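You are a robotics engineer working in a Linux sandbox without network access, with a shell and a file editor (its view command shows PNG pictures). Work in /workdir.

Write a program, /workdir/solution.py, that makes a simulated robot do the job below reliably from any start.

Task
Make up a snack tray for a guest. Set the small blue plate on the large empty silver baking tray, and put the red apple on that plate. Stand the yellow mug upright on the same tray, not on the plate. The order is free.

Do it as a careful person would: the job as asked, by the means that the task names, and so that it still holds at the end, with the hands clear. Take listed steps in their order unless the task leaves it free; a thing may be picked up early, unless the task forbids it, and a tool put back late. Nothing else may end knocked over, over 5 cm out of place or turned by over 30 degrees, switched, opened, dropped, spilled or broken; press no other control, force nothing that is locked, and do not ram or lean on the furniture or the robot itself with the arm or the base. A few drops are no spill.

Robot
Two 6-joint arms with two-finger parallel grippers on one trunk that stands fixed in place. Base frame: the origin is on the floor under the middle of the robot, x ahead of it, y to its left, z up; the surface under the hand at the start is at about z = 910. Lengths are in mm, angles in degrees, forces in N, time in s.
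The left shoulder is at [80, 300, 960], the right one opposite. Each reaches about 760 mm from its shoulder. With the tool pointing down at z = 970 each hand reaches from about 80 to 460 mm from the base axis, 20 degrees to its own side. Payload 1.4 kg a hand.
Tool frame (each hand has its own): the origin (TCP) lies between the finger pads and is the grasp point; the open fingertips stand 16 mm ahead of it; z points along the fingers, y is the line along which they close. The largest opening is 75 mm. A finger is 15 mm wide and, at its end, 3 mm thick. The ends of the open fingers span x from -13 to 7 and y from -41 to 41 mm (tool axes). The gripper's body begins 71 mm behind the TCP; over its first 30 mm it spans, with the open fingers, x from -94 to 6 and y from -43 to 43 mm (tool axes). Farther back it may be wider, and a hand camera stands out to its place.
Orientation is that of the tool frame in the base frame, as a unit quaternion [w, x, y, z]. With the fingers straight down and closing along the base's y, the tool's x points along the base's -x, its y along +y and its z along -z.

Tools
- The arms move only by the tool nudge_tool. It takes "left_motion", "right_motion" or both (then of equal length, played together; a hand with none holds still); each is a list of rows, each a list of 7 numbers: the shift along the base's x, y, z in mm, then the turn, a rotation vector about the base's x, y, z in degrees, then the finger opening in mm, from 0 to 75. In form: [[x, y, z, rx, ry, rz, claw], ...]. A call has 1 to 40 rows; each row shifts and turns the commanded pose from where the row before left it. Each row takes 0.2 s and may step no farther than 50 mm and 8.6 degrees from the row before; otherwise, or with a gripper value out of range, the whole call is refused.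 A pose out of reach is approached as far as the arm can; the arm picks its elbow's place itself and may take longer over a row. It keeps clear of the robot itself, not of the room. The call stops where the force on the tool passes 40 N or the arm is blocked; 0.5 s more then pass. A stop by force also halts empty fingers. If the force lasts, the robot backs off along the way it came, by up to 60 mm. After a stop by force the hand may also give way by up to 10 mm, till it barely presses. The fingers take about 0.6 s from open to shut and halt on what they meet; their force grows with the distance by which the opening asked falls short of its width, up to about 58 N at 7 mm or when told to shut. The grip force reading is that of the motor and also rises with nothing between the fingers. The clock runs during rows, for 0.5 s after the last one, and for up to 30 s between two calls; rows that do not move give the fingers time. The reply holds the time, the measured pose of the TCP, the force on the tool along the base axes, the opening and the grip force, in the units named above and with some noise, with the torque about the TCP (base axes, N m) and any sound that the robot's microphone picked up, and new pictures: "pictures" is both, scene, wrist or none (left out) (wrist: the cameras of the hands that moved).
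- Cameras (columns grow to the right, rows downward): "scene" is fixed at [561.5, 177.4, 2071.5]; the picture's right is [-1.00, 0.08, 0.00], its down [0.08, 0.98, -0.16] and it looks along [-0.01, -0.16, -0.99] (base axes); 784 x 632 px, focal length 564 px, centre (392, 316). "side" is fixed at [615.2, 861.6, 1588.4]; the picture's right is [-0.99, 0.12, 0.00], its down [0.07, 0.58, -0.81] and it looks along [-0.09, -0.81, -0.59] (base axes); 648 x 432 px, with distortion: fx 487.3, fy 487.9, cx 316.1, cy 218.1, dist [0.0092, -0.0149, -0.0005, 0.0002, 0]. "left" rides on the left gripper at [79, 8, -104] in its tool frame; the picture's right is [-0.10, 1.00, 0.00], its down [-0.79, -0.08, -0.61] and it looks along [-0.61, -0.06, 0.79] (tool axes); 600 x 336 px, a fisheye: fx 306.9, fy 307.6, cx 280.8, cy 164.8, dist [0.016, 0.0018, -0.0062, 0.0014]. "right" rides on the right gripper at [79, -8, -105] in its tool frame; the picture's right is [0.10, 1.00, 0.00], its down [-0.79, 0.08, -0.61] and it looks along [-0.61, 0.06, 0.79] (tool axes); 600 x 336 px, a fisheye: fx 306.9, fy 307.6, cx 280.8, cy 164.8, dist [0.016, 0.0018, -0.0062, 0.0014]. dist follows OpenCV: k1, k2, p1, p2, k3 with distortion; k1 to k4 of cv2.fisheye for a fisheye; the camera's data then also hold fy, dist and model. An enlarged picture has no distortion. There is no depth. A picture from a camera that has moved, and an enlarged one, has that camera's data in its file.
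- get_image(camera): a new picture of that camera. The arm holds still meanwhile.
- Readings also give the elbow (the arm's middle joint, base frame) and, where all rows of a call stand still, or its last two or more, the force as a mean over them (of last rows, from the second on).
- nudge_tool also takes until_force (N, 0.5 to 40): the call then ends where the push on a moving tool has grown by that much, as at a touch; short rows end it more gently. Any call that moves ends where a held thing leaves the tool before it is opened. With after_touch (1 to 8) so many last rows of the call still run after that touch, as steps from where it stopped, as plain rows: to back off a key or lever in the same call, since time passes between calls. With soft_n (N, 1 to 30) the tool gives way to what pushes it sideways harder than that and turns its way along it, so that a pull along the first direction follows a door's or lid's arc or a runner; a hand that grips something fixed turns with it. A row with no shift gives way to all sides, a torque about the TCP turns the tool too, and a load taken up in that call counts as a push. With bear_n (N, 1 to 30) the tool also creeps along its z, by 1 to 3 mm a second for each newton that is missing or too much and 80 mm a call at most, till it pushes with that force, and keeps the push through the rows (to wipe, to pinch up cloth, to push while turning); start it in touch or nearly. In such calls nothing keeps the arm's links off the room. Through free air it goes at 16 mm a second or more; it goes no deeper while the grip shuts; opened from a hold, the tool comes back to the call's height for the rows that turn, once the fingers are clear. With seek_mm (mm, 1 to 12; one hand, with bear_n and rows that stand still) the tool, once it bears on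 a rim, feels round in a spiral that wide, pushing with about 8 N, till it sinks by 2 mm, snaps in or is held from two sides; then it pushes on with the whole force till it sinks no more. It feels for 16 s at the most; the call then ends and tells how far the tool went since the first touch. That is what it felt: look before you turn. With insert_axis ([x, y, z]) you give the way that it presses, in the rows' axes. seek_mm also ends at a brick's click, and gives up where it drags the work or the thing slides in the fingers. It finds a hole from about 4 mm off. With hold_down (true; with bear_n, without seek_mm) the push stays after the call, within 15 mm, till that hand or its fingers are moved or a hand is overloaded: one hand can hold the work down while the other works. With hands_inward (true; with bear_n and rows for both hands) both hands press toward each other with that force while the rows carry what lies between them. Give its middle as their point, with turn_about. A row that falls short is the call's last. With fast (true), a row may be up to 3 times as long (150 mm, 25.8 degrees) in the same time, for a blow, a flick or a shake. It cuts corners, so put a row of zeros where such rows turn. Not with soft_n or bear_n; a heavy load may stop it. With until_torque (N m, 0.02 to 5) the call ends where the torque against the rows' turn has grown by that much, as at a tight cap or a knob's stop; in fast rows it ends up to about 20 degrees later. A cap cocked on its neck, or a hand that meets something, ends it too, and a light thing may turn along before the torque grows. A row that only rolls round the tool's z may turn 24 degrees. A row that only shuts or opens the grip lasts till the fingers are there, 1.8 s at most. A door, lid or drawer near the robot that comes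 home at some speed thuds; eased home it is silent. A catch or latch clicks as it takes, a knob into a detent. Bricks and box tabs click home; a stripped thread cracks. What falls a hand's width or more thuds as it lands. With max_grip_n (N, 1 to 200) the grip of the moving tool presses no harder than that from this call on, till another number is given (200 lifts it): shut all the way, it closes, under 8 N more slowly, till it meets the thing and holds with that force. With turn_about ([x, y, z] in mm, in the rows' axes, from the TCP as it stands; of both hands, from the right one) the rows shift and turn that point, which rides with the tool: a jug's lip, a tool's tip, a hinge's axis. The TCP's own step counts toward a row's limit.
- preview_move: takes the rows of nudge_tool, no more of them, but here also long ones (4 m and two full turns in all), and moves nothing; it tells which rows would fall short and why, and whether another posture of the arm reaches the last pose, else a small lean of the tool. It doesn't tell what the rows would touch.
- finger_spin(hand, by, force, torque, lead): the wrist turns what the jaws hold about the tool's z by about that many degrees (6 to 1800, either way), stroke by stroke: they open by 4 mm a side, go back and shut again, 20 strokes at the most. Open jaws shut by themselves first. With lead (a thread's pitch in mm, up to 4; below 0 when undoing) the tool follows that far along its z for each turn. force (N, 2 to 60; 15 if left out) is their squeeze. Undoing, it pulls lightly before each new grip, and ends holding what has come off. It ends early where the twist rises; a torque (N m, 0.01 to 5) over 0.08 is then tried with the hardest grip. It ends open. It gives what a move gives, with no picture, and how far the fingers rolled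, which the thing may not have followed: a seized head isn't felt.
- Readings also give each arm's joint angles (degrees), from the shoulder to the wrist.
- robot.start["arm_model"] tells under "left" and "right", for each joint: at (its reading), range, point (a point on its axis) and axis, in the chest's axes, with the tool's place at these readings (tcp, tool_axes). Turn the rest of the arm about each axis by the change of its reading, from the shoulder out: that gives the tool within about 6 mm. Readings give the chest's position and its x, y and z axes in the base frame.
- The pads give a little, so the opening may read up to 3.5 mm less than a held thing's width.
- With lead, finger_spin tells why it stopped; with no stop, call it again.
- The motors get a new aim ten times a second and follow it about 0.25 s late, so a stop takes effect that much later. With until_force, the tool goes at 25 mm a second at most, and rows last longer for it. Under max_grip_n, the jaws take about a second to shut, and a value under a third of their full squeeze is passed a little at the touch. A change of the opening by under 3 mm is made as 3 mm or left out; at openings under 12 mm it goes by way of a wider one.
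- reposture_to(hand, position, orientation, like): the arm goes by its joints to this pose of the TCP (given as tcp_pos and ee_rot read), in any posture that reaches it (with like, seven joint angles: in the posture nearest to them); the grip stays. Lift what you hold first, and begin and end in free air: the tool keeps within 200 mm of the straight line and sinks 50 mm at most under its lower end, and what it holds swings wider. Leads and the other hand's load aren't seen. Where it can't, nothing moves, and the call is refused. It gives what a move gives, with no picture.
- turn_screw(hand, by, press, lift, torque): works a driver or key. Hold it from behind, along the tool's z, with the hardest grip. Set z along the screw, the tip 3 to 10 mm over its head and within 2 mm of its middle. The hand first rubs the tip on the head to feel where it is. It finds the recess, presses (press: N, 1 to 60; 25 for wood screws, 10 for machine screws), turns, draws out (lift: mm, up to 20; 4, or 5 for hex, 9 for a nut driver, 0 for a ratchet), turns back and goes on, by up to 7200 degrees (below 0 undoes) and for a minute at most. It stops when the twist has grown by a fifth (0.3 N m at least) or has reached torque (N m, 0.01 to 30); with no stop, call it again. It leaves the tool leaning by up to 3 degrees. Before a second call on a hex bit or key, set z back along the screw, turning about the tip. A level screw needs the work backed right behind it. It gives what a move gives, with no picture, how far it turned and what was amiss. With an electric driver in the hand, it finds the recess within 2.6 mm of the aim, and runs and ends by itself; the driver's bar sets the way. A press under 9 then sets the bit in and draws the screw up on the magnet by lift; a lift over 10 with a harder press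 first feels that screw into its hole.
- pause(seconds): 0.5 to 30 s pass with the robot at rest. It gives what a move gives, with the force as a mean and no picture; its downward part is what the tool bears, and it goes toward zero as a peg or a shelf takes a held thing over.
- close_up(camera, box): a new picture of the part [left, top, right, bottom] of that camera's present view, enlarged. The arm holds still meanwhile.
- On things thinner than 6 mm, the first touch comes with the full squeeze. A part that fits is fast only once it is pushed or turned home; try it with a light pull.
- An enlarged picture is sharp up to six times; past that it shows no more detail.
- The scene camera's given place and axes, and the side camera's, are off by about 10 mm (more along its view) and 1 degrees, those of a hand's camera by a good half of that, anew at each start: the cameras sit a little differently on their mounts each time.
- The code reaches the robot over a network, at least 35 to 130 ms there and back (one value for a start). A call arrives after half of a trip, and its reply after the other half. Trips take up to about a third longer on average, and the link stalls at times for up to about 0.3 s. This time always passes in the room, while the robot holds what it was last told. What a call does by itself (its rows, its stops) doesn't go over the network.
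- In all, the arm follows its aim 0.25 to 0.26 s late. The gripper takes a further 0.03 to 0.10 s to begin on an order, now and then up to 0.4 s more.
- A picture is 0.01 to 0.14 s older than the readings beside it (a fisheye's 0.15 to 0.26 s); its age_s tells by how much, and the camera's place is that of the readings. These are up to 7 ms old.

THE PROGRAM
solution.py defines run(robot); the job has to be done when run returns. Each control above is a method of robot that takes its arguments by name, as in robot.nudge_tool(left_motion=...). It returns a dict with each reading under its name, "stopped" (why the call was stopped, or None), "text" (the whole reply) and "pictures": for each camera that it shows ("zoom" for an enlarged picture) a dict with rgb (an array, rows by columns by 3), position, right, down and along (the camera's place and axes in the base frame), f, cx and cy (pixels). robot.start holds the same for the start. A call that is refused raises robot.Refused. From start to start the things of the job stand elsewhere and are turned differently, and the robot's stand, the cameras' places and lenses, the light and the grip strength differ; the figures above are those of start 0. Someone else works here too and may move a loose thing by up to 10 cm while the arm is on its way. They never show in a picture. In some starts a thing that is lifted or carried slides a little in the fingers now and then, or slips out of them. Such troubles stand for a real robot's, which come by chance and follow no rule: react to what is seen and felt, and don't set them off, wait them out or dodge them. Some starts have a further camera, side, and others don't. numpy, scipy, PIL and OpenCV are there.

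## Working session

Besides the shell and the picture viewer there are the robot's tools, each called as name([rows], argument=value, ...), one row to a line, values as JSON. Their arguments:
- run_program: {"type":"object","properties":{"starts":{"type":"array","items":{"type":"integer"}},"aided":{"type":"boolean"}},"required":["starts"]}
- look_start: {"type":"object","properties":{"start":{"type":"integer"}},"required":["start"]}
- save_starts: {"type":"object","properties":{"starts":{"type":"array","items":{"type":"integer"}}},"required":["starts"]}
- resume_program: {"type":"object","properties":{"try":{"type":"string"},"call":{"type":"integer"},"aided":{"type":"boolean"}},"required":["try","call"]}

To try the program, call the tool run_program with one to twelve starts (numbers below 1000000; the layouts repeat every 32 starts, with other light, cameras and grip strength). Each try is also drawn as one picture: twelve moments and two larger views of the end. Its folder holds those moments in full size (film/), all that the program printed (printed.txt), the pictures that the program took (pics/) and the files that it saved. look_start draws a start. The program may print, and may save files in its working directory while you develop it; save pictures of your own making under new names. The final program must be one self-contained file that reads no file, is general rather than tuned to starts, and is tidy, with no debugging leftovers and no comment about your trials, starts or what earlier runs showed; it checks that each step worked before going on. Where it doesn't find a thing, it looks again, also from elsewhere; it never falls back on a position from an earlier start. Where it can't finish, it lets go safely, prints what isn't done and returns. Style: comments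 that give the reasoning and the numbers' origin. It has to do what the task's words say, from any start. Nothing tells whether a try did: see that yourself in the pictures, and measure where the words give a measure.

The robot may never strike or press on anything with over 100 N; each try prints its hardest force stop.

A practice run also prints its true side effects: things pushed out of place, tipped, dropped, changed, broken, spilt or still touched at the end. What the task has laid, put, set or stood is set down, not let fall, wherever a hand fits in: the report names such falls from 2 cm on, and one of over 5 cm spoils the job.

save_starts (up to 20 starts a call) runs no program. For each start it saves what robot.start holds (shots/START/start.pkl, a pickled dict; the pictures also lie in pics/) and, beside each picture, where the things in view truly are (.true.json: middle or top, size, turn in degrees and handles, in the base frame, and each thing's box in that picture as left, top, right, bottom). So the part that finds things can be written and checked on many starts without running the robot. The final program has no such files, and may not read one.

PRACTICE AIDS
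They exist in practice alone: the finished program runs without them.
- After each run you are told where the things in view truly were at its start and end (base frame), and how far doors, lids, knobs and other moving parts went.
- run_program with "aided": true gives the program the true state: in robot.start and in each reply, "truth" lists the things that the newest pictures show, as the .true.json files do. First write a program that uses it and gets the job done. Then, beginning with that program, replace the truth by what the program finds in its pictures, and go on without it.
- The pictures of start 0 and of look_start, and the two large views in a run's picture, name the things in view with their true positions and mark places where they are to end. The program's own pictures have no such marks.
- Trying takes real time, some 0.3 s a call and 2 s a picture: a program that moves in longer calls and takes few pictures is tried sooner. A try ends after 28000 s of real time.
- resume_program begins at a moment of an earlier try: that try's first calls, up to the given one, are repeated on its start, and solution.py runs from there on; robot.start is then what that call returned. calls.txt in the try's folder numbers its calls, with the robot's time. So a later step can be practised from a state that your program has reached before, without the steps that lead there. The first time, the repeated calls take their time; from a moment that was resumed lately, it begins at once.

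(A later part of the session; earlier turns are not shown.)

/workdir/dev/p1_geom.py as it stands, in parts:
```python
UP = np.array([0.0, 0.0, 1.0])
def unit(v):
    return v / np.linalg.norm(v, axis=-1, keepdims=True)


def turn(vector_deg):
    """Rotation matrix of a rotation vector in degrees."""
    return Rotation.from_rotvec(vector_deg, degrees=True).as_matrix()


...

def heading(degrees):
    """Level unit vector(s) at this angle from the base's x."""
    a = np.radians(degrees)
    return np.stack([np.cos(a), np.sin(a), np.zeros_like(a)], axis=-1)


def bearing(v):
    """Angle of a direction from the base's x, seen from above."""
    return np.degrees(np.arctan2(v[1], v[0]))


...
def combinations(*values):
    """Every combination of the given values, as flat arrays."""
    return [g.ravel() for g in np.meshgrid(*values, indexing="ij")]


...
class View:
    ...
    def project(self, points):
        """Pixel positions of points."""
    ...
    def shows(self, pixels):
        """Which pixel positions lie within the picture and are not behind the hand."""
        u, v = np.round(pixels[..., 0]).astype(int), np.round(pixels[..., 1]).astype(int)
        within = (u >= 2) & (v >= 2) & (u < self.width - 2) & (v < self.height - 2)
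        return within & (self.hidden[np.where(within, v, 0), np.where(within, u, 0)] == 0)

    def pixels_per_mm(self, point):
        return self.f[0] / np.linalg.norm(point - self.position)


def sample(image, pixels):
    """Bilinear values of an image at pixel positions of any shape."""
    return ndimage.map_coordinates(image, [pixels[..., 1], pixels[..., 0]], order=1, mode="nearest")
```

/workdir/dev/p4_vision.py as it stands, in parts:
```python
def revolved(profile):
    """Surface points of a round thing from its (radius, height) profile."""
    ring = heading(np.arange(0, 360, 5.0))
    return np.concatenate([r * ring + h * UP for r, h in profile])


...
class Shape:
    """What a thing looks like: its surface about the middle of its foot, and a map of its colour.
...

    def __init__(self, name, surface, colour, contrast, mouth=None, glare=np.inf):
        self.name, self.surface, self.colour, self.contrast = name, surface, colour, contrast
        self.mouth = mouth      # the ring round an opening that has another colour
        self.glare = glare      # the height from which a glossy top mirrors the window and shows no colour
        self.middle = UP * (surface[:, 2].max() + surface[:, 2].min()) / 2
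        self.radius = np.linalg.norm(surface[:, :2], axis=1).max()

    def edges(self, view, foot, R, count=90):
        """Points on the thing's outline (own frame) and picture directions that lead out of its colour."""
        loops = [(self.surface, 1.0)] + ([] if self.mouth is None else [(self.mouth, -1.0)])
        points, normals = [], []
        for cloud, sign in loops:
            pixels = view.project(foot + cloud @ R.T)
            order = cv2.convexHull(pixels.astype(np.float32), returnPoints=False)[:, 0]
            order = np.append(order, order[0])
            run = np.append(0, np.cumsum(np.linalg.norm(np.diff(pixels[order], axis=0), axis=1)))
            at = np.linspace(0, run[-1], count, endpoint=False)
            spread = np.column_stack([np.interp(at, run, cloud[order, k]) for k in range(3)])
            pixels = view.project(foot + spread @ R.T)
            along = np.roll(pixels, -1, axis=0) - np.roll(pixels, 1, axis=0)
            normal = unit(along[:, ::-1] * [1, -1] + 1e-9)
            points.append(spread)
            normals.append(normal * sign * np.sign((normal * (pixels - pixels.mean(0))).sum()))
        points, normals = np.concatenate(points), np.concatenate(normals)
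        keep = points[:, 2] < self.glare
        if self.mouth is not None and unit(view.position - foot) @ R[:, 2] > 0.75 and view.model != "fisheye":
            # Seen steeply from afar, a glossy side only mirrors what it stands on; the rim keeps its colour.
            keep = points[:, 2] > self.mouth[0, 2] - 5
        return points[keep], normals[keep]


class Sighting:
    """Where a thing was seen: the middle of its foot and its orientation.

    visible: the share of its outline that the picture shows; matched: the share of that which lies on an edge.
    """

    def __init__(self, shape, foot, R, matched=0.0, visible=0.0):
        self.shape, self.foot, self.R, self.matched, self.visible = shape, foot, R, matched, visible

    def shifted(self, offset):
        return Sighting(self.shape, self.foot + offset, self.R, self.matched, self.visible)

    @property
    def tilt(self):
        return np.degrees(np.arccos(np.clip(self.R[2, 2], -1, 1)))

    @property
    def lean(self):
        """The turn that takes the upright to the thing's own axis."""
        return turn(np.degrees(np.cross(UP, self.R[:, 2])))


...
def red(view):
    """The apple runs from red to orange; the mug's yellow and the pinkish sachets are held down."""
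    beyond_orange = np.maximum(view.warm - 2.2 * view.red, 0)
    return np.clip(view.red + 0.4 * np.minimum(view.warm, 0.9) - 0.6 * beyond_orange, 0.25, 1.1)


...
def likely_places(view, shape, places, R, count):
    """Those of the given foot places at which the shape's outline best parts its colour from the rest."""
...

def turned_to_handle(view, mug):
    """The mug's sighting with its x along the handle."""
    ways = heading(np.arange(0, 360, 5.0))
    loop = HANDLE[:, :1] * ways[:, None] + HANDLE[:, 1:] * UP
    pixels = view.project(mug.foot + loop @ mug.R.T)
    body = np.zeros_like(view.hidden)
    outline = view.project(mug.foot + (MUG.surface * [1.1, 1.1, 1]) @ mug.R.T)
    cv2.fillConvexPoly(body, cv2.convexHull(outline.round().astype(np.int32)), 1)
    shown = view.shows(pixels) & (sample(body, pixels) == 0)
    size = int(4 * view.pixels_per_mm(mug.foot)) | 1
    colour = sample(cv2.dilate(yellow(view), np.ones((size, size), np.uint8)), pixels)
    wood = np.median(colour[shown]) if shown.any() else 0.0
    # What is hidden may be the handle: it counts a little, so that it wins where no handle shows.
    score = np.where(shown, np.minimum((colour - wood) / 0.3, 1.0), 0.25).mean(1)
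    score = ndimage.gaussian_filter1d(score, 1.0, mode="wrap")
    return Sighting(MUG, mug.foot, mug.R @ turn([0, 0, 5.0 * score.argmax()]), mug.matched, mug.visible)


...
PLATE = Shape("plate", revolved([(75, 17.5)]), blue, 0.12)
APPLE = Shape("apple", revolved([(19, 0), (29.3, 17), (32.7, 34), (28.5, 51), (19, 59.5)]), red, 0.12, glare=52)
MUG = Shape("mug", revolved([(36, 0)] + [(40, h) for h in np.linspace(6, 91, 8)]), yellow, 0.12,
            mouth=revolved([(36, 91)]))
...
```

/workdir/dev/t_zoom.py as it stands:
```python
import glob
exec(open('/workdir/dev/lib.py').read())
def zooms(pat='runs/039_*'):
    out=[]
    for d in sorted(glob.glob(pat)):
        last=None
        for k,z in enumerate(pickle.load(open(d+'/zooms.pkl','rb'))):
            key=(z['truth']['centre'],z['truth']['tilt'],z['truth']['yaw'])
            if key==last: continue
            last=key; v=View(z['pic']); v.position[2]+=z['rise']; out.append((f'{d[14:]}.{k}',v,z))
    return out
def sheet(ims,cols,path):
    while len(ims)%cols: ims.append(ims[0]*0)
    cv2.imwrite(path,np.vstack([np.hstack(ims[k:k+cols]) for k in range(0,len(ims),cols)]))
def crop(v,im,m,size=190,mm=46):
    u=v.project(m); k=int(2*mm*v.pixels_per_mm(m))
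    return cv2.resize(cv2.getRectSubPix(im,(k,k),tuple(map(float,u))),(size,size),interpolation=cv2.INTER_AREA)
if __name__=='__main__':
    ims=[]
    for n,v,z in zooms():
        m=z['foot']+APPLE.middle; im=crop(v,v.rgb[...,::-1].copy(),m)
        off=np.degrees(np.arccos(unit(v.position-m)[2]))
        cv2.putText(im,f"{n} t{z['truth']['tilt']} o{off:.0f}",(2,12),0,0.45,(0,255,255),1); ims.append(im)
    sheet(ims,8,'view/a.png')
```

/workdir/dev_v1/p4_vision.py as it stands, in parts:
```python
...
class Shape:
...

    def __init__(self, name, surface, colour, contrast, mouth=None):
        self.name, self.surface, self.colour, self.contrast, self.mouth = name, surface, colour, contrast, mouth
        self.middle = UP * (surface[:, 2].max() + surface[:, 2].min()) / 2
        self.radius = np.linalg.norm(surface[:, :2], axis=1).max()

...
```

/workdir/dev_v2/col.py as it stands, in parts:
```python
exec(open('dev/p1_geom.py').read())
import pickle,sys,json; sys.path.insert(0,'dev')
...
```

View /workdir/view/a.png

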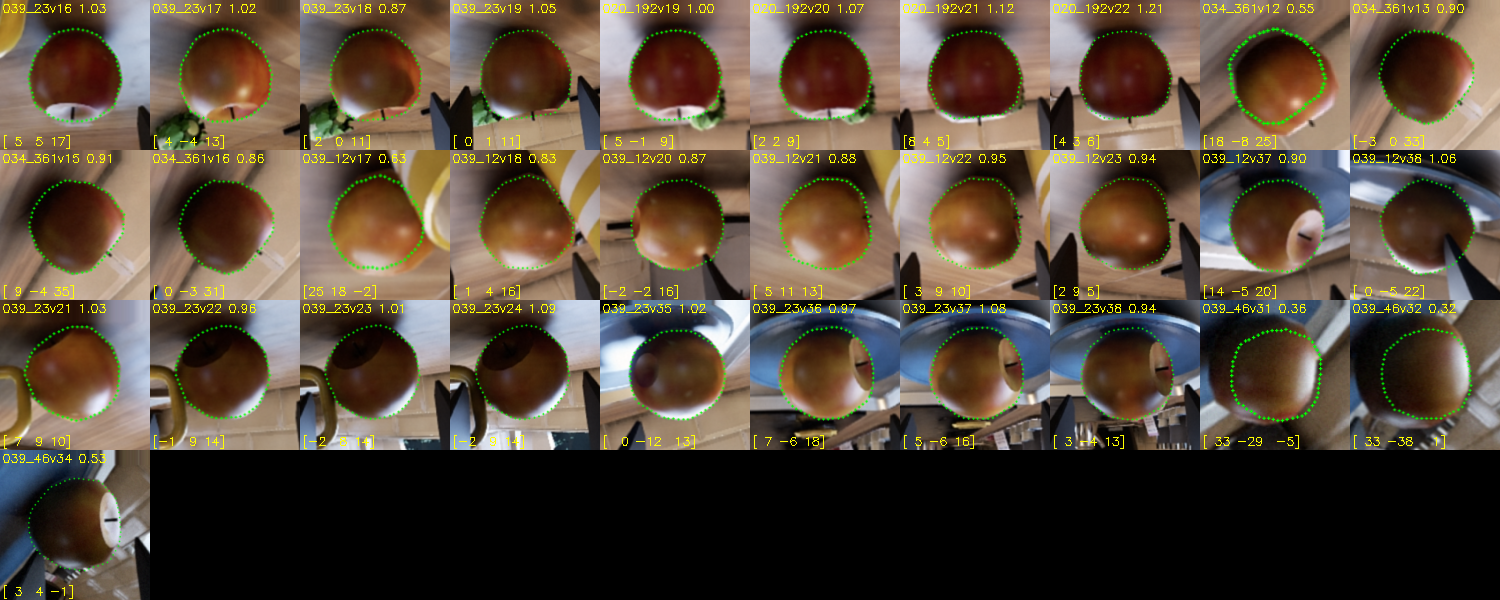

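```bash
cd /workdir; python3 - <<'E'
p='dev/p4_vision.py'; s=open(p).read()
s=s.replace("def __init__(self, name, surface, colour, contrast, mouth=None, glare=np.inf):","def __init__(self, name, surface, colour, contrast, mouth=None):")
s=s.replace("        self.glare = glare      # the height from which a glossy top mirrors the window and shows no colour\n","")
s=s.replace("""        keep = points[:, 2] < self.glare
        if self.mouth is not None and unit(view.position - foot) @ R[:, 2] > 0.75 and view.model != "fisheye":
            # Seen steeply from afar, a glossy side only mirrors what it stands on; the rim keeps its colour.
            keep = points[:, 2] > self.mouth[0, 2] - 5
        return points[keep], normals[keep]
""","""        if self.mouth is not None and unit(view.position - foot) @ R[:, 2] > 0.75 and view.model != "fisheye":
            # Seen steeply from afar, a glossy side only mirrors what it stands on; the rim keeps its colour.
            keep = points[:, 2] > self.mouth[0, 2] - 5
            return points[keep], normals[keep]
        return points, normals
""")
s=s.replace('''    visible: the share of its outline that the picture shows; matched: the share of that which lies on an edge.
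    """

    def __init__(self, shape, foot, R, matched=0.0, visible=0.0):
        self.shape, self.foot, self.R, self.matched, self.visible = shape, foot, R, matched, visible

    def shifted(self, offset):
        return Sighting(self.shape, self.foot + offset, self.R, self.matched, self.visible)
''','''    visible: the share of its outline that the picture shows; matched: the share of that which lies on an edge.
    The apple is taken as a ball that stands upright however it lies; only `stem` tells where its top is.
    """

    def __init__(self, shape, foot, R, matched=0.0, visible=0.0, stem=UP):
        self.shape, self.foot, self.R, self.matched, self.visible, self.stem = shape, foot, R, matched, visible, stem

    def shifted(self, offset):
        return Sighting(self.shape, self.foot + offset, self.R, self.matched, self.visible, self.stem)

    def turned(self, up):
        """The same thing, turned about its middle so that its upright comes to point along `up`."""
        R = tipping(up) @ self.R
        return Sighting(self.shape, self.foot + (self.R - R) @ self.shape.middle, R)
''')
s=s.replace('''APPLE = Shape("apple", revolved([(19, 0), (29.3, 17), (32.7, 34), (28.5, 51), (19, 59.5)]), red, 0.12, glare=52)
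''','''APPLE_PROFILE = [(10.5, 0), (21.5, 4.7), (30.7, 20.4), (33, 35.4), (27.8, 52.3), (18, 59.6)]
APPLE = Shape("apple", revolved(APPLE_PROFILE), red, 0.12)
''')
s=s.replace('''def turned_to_handle(''','''def edge_measure(view, scale):
    """A function that tells how clearly edges of any colour run through pixels, square to the given normals.

    It gives about 1 on an outline and 0 elsewhere. Glare and shade change gradually, so their slope is taken off;
    grain slopes along an edge as much as across it.
    """
    blur = max(1.0, 0.6 * scale)
    logs = np.dstack([view.light, 1.5 * view.red, view.warm])
    crisp = cv2.GaussianBlur(logs, (0, 0), blur) - cv2.GaussianBlur(logs, (0, 0), 3 * blur)
    slopes = 40 * blur * np.stack(np.gradient(crisp, axis=(1, 0)), -1)

    def measure(pixels, normals):
        u, v = np.moveaxis(np.clip(pixels.round().astype(int), 0, [view.width - 1, view.height - 1]), -1, 0)
        across, along = (np.linalg.norm((slopes[v, u] * way[:, None]).sum(-1), axis=-1)
                         for way in (normals, normals[:, ::-1] * [1, -1]))
        return (np.log1p(across) - np.log1p(along)) * view.shows(pixels)

    return measure


def find_apple(view, expected, places):
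    """The apple among the given foot places, in the picture of a hand's camera, or None.

    From so low its skin mirrors the window and the plate, and much of its edge isn't red. So its colour only gives
    the direction; the size of its whole outline gives the distance.
    """
    middle = expected.foot + APPLE.middle
    scale, distance = view.pixels_per_mm(middle), np.linalg.norm(middle - view.position)
    measure, colour = edge_measure(view, scale), red(view)
    best = (0.65, None)         # true outlines score 0.8 and more, false ones under 0.6
    for place in likely_places(view, APPLE, places, np.eye(3), 2):
        middle = view.position + distance * unit(place + APPLE.middle - view.position)
        # 9 mm to the sides and a third of the distance, then finely round the best of those.
        for aside, farther, count in ((9.0, 0.3, 13), (1.5, 0.04, 7)):
            apple = expected.shifted(middle - APPLE.middle - expected.foot).turned(expected.stem)
            points, normals = APPLE.edges(view, apple.foot, apple.R, 60)
            sight = middle - view.position
            right = unit(np.cross(sight, view.axes[:, 1]))
            k = np.linspace(-1, 1, count)
            a, b, c = (x[:, None] for x in combinations(aside * k, aside * k, farther * np.linspace(-1, 1, count + 4)))
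            shifts = (sight + a * right + b * np.cross(unit(sight), right)) * np.exp(c) - sight
            pixels = view.project(apple.foot + points @ apple.R.T + shifts[:, None])
            shown = view.shows(pixels)
            redder = sample(colour, pixels - 4 * scale * normals) - sample(colour, pixels + 4 * scale * normals)
            score = (measure(pixels, normals) + 0.2 * np.clip(redder / 0.25, -1, 1) * shown * (aside > 2)).sum(1)
            score /= np.maximum(shown.sum(1), 30)
            middle = middle + shifts[score.argmax()]
        if score.max() > best[0]:
            best = (score.max(), Sighting(APPLE, middle - APPLE.middle, np.eye(3), score.max(), stem=expected.stem))
    return best[1]


def find_stem(view, apple):
    """Which way the apple's stem points, from an enlarged picture: its outline, a hollow's rim and the stem show it."""
    middle = apple.foot + APPLE.middle
    scale, toward = view.pixels_per_mm(middle), unit(view.position - middle)
    measure = edge_measure(view, scale)
    wide, narrow = (np.ones((int(mm * scale) | 1,) * 2, np.uint8) for mm in (4, 2))
    thin_and_dark = np.minimum(cv2.dilate(cv2.morphologyEx(view.light, cv2.MORPH_BLACKHAT, wide), narrow), 0.8)
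    shifts = scale * np.column_stack(combinations(*[np.arange(-6, 6.1, 0.75)] * 2))[:, None]
    # Beside its foot and its top it has three flat sides to rest on.
    stems = [UP, -UP] + [turn(tilt * way) @ UP for tilt in (51, 87, 125) for way in heading(np.arange(0, 360, 10.0))]
    scores = []
    for stem in stems:
        lying, facing = apple.turned(stem), stem @ toward
        points, normals = APPLE.edges(view, lying.foot, lying.R, 60)
        outline = view.project(lying.foot + points @ lying.R.T)
        score = measure(outline + shifts, normals).sum(1)
        rim = view.project(lying.foot + revolved([APPLE_PROFILE[-1 if facing > 0 else 0]])[::2] @ lying.R.T)
        normals = unit(np.gradient(rim, axis=0)[:, ::-1] * [1, -1] + 1e-9)
        inside = np.linalg.norm(rim[:, None] - outline, axis=-1).min(1) > 2.5 * scale
        score += W[0] * measure(rim[inside] + shifts, normals[inside]).sum(1)
        # The stem ends 64 mm over the foot; from the side only its last 4 mm stand out.
        heights = np.array([[62.0], [58.0], [54.0]] if facing > 0.3 else [[62.0]])
        if facing > -0.25:
            score += W[1] * (sample(thin_and_dark, view.project(lying.foot + heights * stem) + shifts) - 0.4).mean(1)
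        scores.append(score.max())
    return stems, np.array(scores)


def turned_to_handle(''')
open(p,'w').write(s)
p='dev/p1_geom.py'; s=open(p).read()
s=s.replace('''def heading(''','''def angle_between(a, b):
    """Degrees between unit vectors."""
    return np.degrees(np.arccos(np.clip((a * b).sum(-1), -1, 1)))


def tipping(way):
    """The shortest turn that takes the upright to this direction."""
    return turn(angle_between(UP, way) * heading(bearing(way) + 90))


def heading(''',1)
open(p,'w').write(s)
E
cat > dev/t_stem.py <<'E'
exec(open('/workdir/dev/t_zoom.py').read().split(chr(10)+"if __name__")[0])
Z=zooms(sys.argv[1])
for W in eval(sys.argv[2]):
    out=[]; up=[]
    for n,v,z in Z:
        stems,sc=find_stem(v,Sighting(APPLE,z['foot'],np.eye(3))); stems=np.array(stems); k=sc.argmax()
        t=angle_between(UP,stems[k]); o=sc[angle_between(stems,stems[k])>32].max(); tt=z['truth']['tilt']
        out.append((tt,n,(sc[k]-o)*(1 if abs(t-tt)<8 else -1),sc[k],sc[k]-sc[0]))
    print(W)
    for tt in (0,51,87,125,180):
        r=[o for o in out if abs(o[0]-tt)<12]
        if r: print(' ',tt,len(r),'margins',np.sort([o[2] for o in r])[:6],'score',round(min(o[3] for o in r)),'over upright',round(min(o[4] for o in r)),[o[1] for o in r if o[2]<0])
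E
python3 dev/t_stem.py 'runs/039_*' "[(1,0),(1,20),(1.5,20),(2,30)]"
```

```text
(1, 0)
  0 12 margins [14.4 21.4 22.5 22.5 23.2 23.9] score 90 over upright 0 []
  51 16 margins [-1.   5.4  9.8 12.1 12.3 13. ] score 90 over upright 17 ['19.5']
  87 7 margins [ 6.1  9.1 17.8 18.9 19.8 20.4] score 76 over upright 13 []
  125 9 margins [10.4 10.4 11.9 12.3 12.7 14.6] score 80 over upright 14 []
  180 1 margins [22.] score 97 over upright 23 []
(1, 20)
  0 12 margins [26.7 29.4 30.4 30.5 31.2 31.9] score 98 over upright 0 []
  51 16 margins [ 7.  13.4 15.1 16.3 18.  21.9] score 98 over upright 27 []
  87 7 margins [12.9 14.4 23.6 26.2 28.4 30.8] score 78 over upright 22 []
  125 9 margins [14.7 17.2 17.2 17.5 17.9 18.1] score 80 over upright 21 []
  180 1 margins [26.2] score 97 over upright 30 []
(1.5, 20)
  0 12 margins [32.8 38.  39.5 39.6 39.7 42.5] score 112 over upright 0 []
  51 16 margins [11.6 14.8 15.3 15.9 22.9 28.4] score 110 over upright 34 []
  87 7 margins [ 6.9  9.1 18.6 18.8 23.4 23.5] score 78 over upright 21 []
  125 9 margins [17.1 22.4 22.9 23.1 23.4 23.5] score 84 over upright 22 []
  180 1 margins [35.4] score 111 over upright 41 []
(2, 30)
  0 12 margins [45.5 52.8 52.9 53.  53.7 56.2] score 132 over upright 0 []
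  51 16 margins [16.3 20.1 22.5 23.3 34.7 37.4] score 122 over upright 48 []
  87 7 margins [ 2.3  7.6 15.4 17.6 20.3 21.8] score 82 over upright 28 []
  125 9 margins [17.  24.2 25.8 26.3 30.  32.3] score 87 over upright 26 []
  180 1 margins [44.7] score 125 over upright 56 []
```

```bash
cd /workdir && ls dev && wc -l dev/p*.py && cat dev/build.sh && cat dev/p0*.py dev/p1*.py dev/p2*.py
```

```text
build.sh
col.py
dev_v4_build.py
final_v1.py
final_v2.py
final_v3.py
final_v4.py
lib.py
manh.py
mont.py
p0_const.py
p1_geom.py
p2_arm.py
p3_motion.py
p4_vision.py
p5_hand.py
p6_plan.py
p7_job.py
summ.py
t_apple.py
t_cal.py
t_carry.py
t_held.py
t_kin.py
t_lag.py
t_log.py
t_pic.py
t_plan.py
t_reach.py
t_scene.py
t_stem.py
t_x.py
t_zoom.py
tips.py
tips2.py
x_again.py
x_base.py
x_blind.py
x_dev.py
x_drop.py
x_drop2.py
x_log.py
x_tumble.py
x_zoom.py
   25 dev/p0_const.py
  140 dev/p1_geom.py
   85 dev/p2_arm.py
  142 dev/p3_motion.py
  357 dev/p4_vision.py
   68 dev/p5_hand.py
  318 dev/p6_plan.py
  428 dev/p7_job.py
 1563 total
#!/bin/bash
# build.sh [final]: concatenates the modules; without "final" the dev hooks are appended
cd /workdir
if [ "$1" = final ]; then cat dev/p[0-9]_*.py > solution.py; else cat dev/p[0-9]_*.py dev/x_dev.py > solution.py; fi
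python3 -m py_compile solution.py
"""Makes up a snack tray: the blue plate on the baking tray, the apple on the plate, the mug beside it.

The scene camera gives the layout, to within a few centimetres. Each grasp is then steered by the hand's own
camera, which measures the thing against the fingers, so that the errors of the arm's readings drop out. Things
are carried low and in short stretches, with a look after each, and are set down by feel. After every attempt
the arm leaves the view and a new survey decides what is still to do; the same loop takes up a thing that was
moved or has slipped. Lengths are in mm and angles in degrees, in the base frame unless stated.
"""
import cv2
import numpy as np
from scipy import ndimage, optimize
from scipy.spatial.transform import Rotation

TOP = 910.0                                     # height of the worktop, from the robot's description
AREA = ((200.0, -750.0), (1000.0, 750.0))       # the part of it that the two arms can reach, with a margin
OPEN = 75.0                                     # the fingers' largest opening
CAMERA = np.array([79.0, 0.0, -104.0])          # about where a hand's camera sits, in the tool frame

# Sizes of the things, as measured on them; the shapes of the plate, apple and mug follow the picture functions.
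TRAY_SIZE = (390.0, 270.0, 18.0)
TRAY_CORNER = 22.0      # radius of the tray's corners
TRAY_WALL = 16.0        # from its outer edge to its flat floor
TRAY_FLOOR = 4.0        # height of that floor over the worktop
PLATE_FLOOR = 5.0       # height of the plate's flat middle over its foot
BOARD = 14.0            # thickness of the dark stone board

UP = np.array([0.0, 0.0, 1.0])


def unit(v):
    return v / np.linalg.norm(v, axis=-1, keepdims=True)


def turn(vector_deg):
    """Rotation matrix of a rotation vector in degrees."""
    return Rotation.from_rotvec(vector_deg, degrees=True).as_matrix()


def turn_between(a, b):
    """Rotation vector (degrees, base axes) that takes orientation a to b."""
    return Rotation.from_matrix(b @ a.T).as_rotvec(degrees=True)


def angle_between(a, b):
    """Degrees between unit vectors."""
    return np.degrees(np.arccos(np.clip((a * b).sum(-1), -1, 1)))


def tipping(way):
    """The shortest turn that takes the upright to this direction."""
    return turn(angle_between(UP, way) * heading(bearing(way) + 90))


def heading(degrees):
    """Level unit vector(s) at this angle from the base's x."""
    a = np.radians(degrees)
    return np.stack([np.cos(a), np.sin(a), np.zeros_like(a)], axis=-1)


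def bearing(v):
    """Angle of a direction from the base's x, seen from above."""
    return np.degrees(np.arctan2(v[1], v[0]))


def wrap(degrees):
    return (degrees + 180.0) % 360.0 - 180.0


def tool_axes(yaw, tilt, roll):
    """Tool orientation: fingers tilted from straight down toward `yaw`, then rolled about themselves."""
    down = np.diag([-1.0, 1.0, -1.0])
    return (turn(np.multiply.outer(yaw, UP)) @ turn(np.multiply.outer(tilt, [0, -1, 0])) @ down
            @ turn(np.multiply.outer(roll, UP)))


def combinations(*values):
    """Every combination of the given values, as flat arrays."""
    return [g.ravel() for g in np.meshgrid(*values, indexing="ij")]


def between(a, b, t):
    """The pose a fraction t of the way from pose a to pose b."""
    return a[0] + t * (b[0] - a[0]), turn(t * turn_between(a[1], b[1])) @ a[1]


def stacked(poses):
    """A list of poses as one array of places and one of orientations."""
    return tuple(np.array(part) for part in zip(*poses))


def apart(a, b):
    """Level distance between points."""
    return np.linalg.norm((a - b)[..., :2], axis=-1)


class View:
    """A picture with its camera model; points are in the base frame."""

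    def __init__(self, picture):
        self.rgb = np.ascontiguousarray(picture["rgb"])
        self.height, self.width = self.rgb.shape[:2]
        self.position = np.array(picture["position"], float)
        self.axes = np.column_stack([picture[k] for k in ("right", "down", "along")]).astype(float)
        self.f = np.array([picture["f"], picture.get("fy", picture["f"])], float)
        self.centre = np.array([picture["cx"], picture["cy"]], float)
        self.model = picture.get("model")
        self.dist = np.array(picture.get("dist", np.zeros(5)), float)
        self.hidden = np.zeros((self.height, self.width), np.uint8)    # where the robot's own hand is
        # Ratios of the colour channels hardly change with shade; the 8 keeps the grain of dark parts quiet.
        logs = np.log(cv2.GaussianBlur(self.rgb.astype(np.float32), (0, 0), 0.8) + 8)
        self.light = logs.mean(axis=2)
        self.red = logs[..., 0] - logs[..., 1]
        self.warm = logs[..., 1] - logs[..., 2]

    def _fisheye(self, angle):
        a2 = angle * angle
        k = self.dist
        return angle * (1 + a2 * (k[0] + a2 * (k[1] + a2 * (k[2] + a2 * k[3]))))

    def _radial(self, r2):
        return 1 + r2 * (self.dist[0] + r2 * self.dist[1])

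    def project(self, points):
        """Pixel positions of points."""
        c = (np.asarray(points, float) - self.position) @ self.axes
        if self.model == "fisheye":
            r = np.maximum(np.hypot(c[..., 0], c[..., 1]), 1e-9)
            xy = c[..., :2] * (self._fisheye(np.arctan2(r, c[..., 2])) / r)[..., None]
        else:
            xy = c[..., :2] / np.maximum(c[..., 2:], 1e-6)
            xy = xy * self._radial(np.minimum((xy * xy).sum(-1), 2.0))[..., None]
        return xy * self.f + self.centre

    def rays(self, pixels):
        """Unit directions in which these pixels look."""
        xy = (np.asarray(pixels, float) - self.centre) / self.f
        r = np.maximum(np.linalg.norm(xy, axis=-1), 1e-9)
        if self.model == "fisheye":
            angle = r.copy()
            for _ in range(4):
                angle = angle + r - self._fisheye(angle)
            c = np.concatenate([xy * (np.sin(angle) / r)[..., None], np.cos(angle)[..., None]], -1)
        else:
            xy = xy / self._radial(r * r)[..., None]
            c = unit(np.concatenate([xy, np.ones_like(r)[..., None]], -1))
        return c @ self.axes.T

    def on_level(self, pixels, z):
        """Where the rays through these pixels meet the level plane at height z."""
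        d = self.rays(pixels)
        return self.position + d * ((z - self.position[2]) / np.minimum(d[..., 2:], -1e-3))

    def shows(self, pixels):
        """Which pixel positions lie within the picture and are not behind the hand."""
        u, v = np.round(pixels[..., 0]).astype(int), np.round(pixels[..., 1]).astype(int)
        within = (u >= 2) & (v >= 2) & (u < self.width - 2) & (v < self.height - 2)
        return within & (self.hidden[np.where(within, v, 0), np.where(within, u, 0)] == 0)

    def pixels_per_mm(self, point):
        return self.f[0] / np.linalg.norm(point - self.position)


def sample(image, pixels):
    """Bilinear values of an image at pixel positions of any shape."""
    return ndimage.map_coordinates(image, [pixels[..., 1], pixels[..., 0]], order=1, mode="nearest")


class Trouble(Exception):
    """A step did not work; the job goes on with a fresh look."""


class Linkage:
    """Closed-form kinematics of one arm, with the lengths taken from robot.start["arm_model"].

    Angles: swing about the upright, shoulder, elbow, wrist pitch, wrist yaw (0 in the arm's plane), roll.
    """

    def __init__(self, model, chest):
        swing, shoulder, _, elbow, pitch, yaw, _ = np.array(model["point"]) + chest
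        axes = np.array(model["tool_axes"])
        tcp = np.array(model["tcp"]) + chest
        self.foot = np.array([swing[0], swing[1], shoulder[2]])
        self.shoulder_out = np.linalg.norm((shoulder - swing)[:2])
        self.upper = np.linalg.norm(elbow - shoulder)
        self.fore = np.linalg.norm(pitch - elbow)
        # The wrist's middle is where the yaw axis passes the pitch joint most closely.
        yaw_axis = unit(np.array(model["axis"][5]))
        wrist = yaw + yaw_axis * ((pitch - yaw) @ yaw_axis)
        self.drop = np.linalg.norm(wrist - pitch)
        self.tcp_from_wrist = axes @ (tcp - wrist) * [1, 0, 1]
        bend = np.degrees(np.arccos(unit(elbow - shoulder) @ unit(pitch - elbow)))
        self.straight = model["at"][3] - bend
        ranges = np.array(model["range"], float)[[0, 1, 3, 4, 5, 6]]
        ranges[0] = [-140, 140]               # what the swing has both ways, whichever way its reading counts
        ranges[2, 0] = self.straight + 6      # the elbow must not pass through straight and fold downward
        ranges[4] -= 90
        self.low, self.high = ranges.T

    def solve(self, p, R):
        """Joint angles of tool poses (any number), and their room: degrees to the nearest joint's end.

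        Near full stretch the elbow turns far for a millimetre, so there 2 mm of reach count as a degree.
        """
        wrist = p - R @ self.tcp_from_wrist - self.foot
        swing = np.arctan2(wrist[..., 1], wrist[..., 0])
        out = heading(np.degrees(swing))
        left = np.cross(UP, out)
        x, z = R[..., 0], R[..., 2]
        yaw = np.arcsin(np.clip((z * left).sum(-1), -1, 1))
        pitch = np.arctan2((z * out).sum(-1), z[..., 2]) % (2 * np.pi)
        r = np.hypot(wrist[..., 0], wrist[..., 1]) - self.drop * np.sin(pitch) - self.shoulder_out
        h = wrist[..., 2] - self.drop * np.cos(pitch)
        d = np.hypot(r, h)
        a, b = self.upper, self.fore
        shoulder = np.arctan2(r, h) - np.arccos(np.clip((a * a + d * d - b * b) / (2 * a * d), -1, 1))
        bend = np.arccos(np.clip((d * d - a * a - b * b) / (2 * a * b), -1, 1))
        elbow = bend + np.radians(self.straight)
        x0 = np.cross(left, np.sin(pitch)[..., None] * out + np.cos(pitch)[..., None] * UP)
        roll = np.arctan2((x * np.cross(z, x0)).sum(-1), (x * x0).sum(-1))
        q = np.degrees(np.stack(np.broadcast_arrays(swing, shoulder, elbow, pitch - shoulder - elbow, yaw, roll), -1))
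        return q, np.minimum(np.minimum(q - self.low, self.high - q).min(-1), (a + b - 2 - d) / 2)

    def joints(self, q):
        """Places of the elbow, the pitch joint and the wrist's middle."""
        out = heading(q[..., 0])

        def link(degrees):
            a = np.radians(degrees)[..., None]
            return np.sin(a) * out + np.cos(a) * UP

        elbow = self.foot + self.shoulder_out * out + self.upper * link(q[..., 1])
        pitch = elbow + self.fore * link(q[..., 1] + q[..., 2] - self.straight)
        return elbow, pitch, pitch + self.drop * link(q[..., 1:4].sum(-1))

    def pose(self, q):
        """Tool pose of one set of joint angles."""
        q = np.asarray(q, float)
        R = tool_axes(q[0], 180 - q[1:4].sum(), 0) @ turn([-q[4], 0, 0]) @ turn([0, 0, q[5]])
        return self.joints(q)[2] + R @ self.tcp_from_wrist, R

    def nearest(self, p, R):
        """This pose, or the nearest within reach at the same height: drawn toward the shoulder and tilted outward."""
        if self.solve(p, R)[1] >= 1:
            return p, R
        out = heading(bearing(p - self.foot))
        draw, tilt = combinations(np.arange(0, 121, 2.0), np.arange(0, 41, 2.0))
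        ps, Rs = p - draw[:, None] * out, turn(tilt[:, None] * np.cross(out, UP)) @ R
        # Tilting swings the camera down, and a load with it, so it counts for more than drawing back.
        best = np.argmin(draw + 6 * tilt + 200 * np.maximum(1 - self.solve(ps, Rs)[1], 0))
        return ps[best], Rs[best]
```

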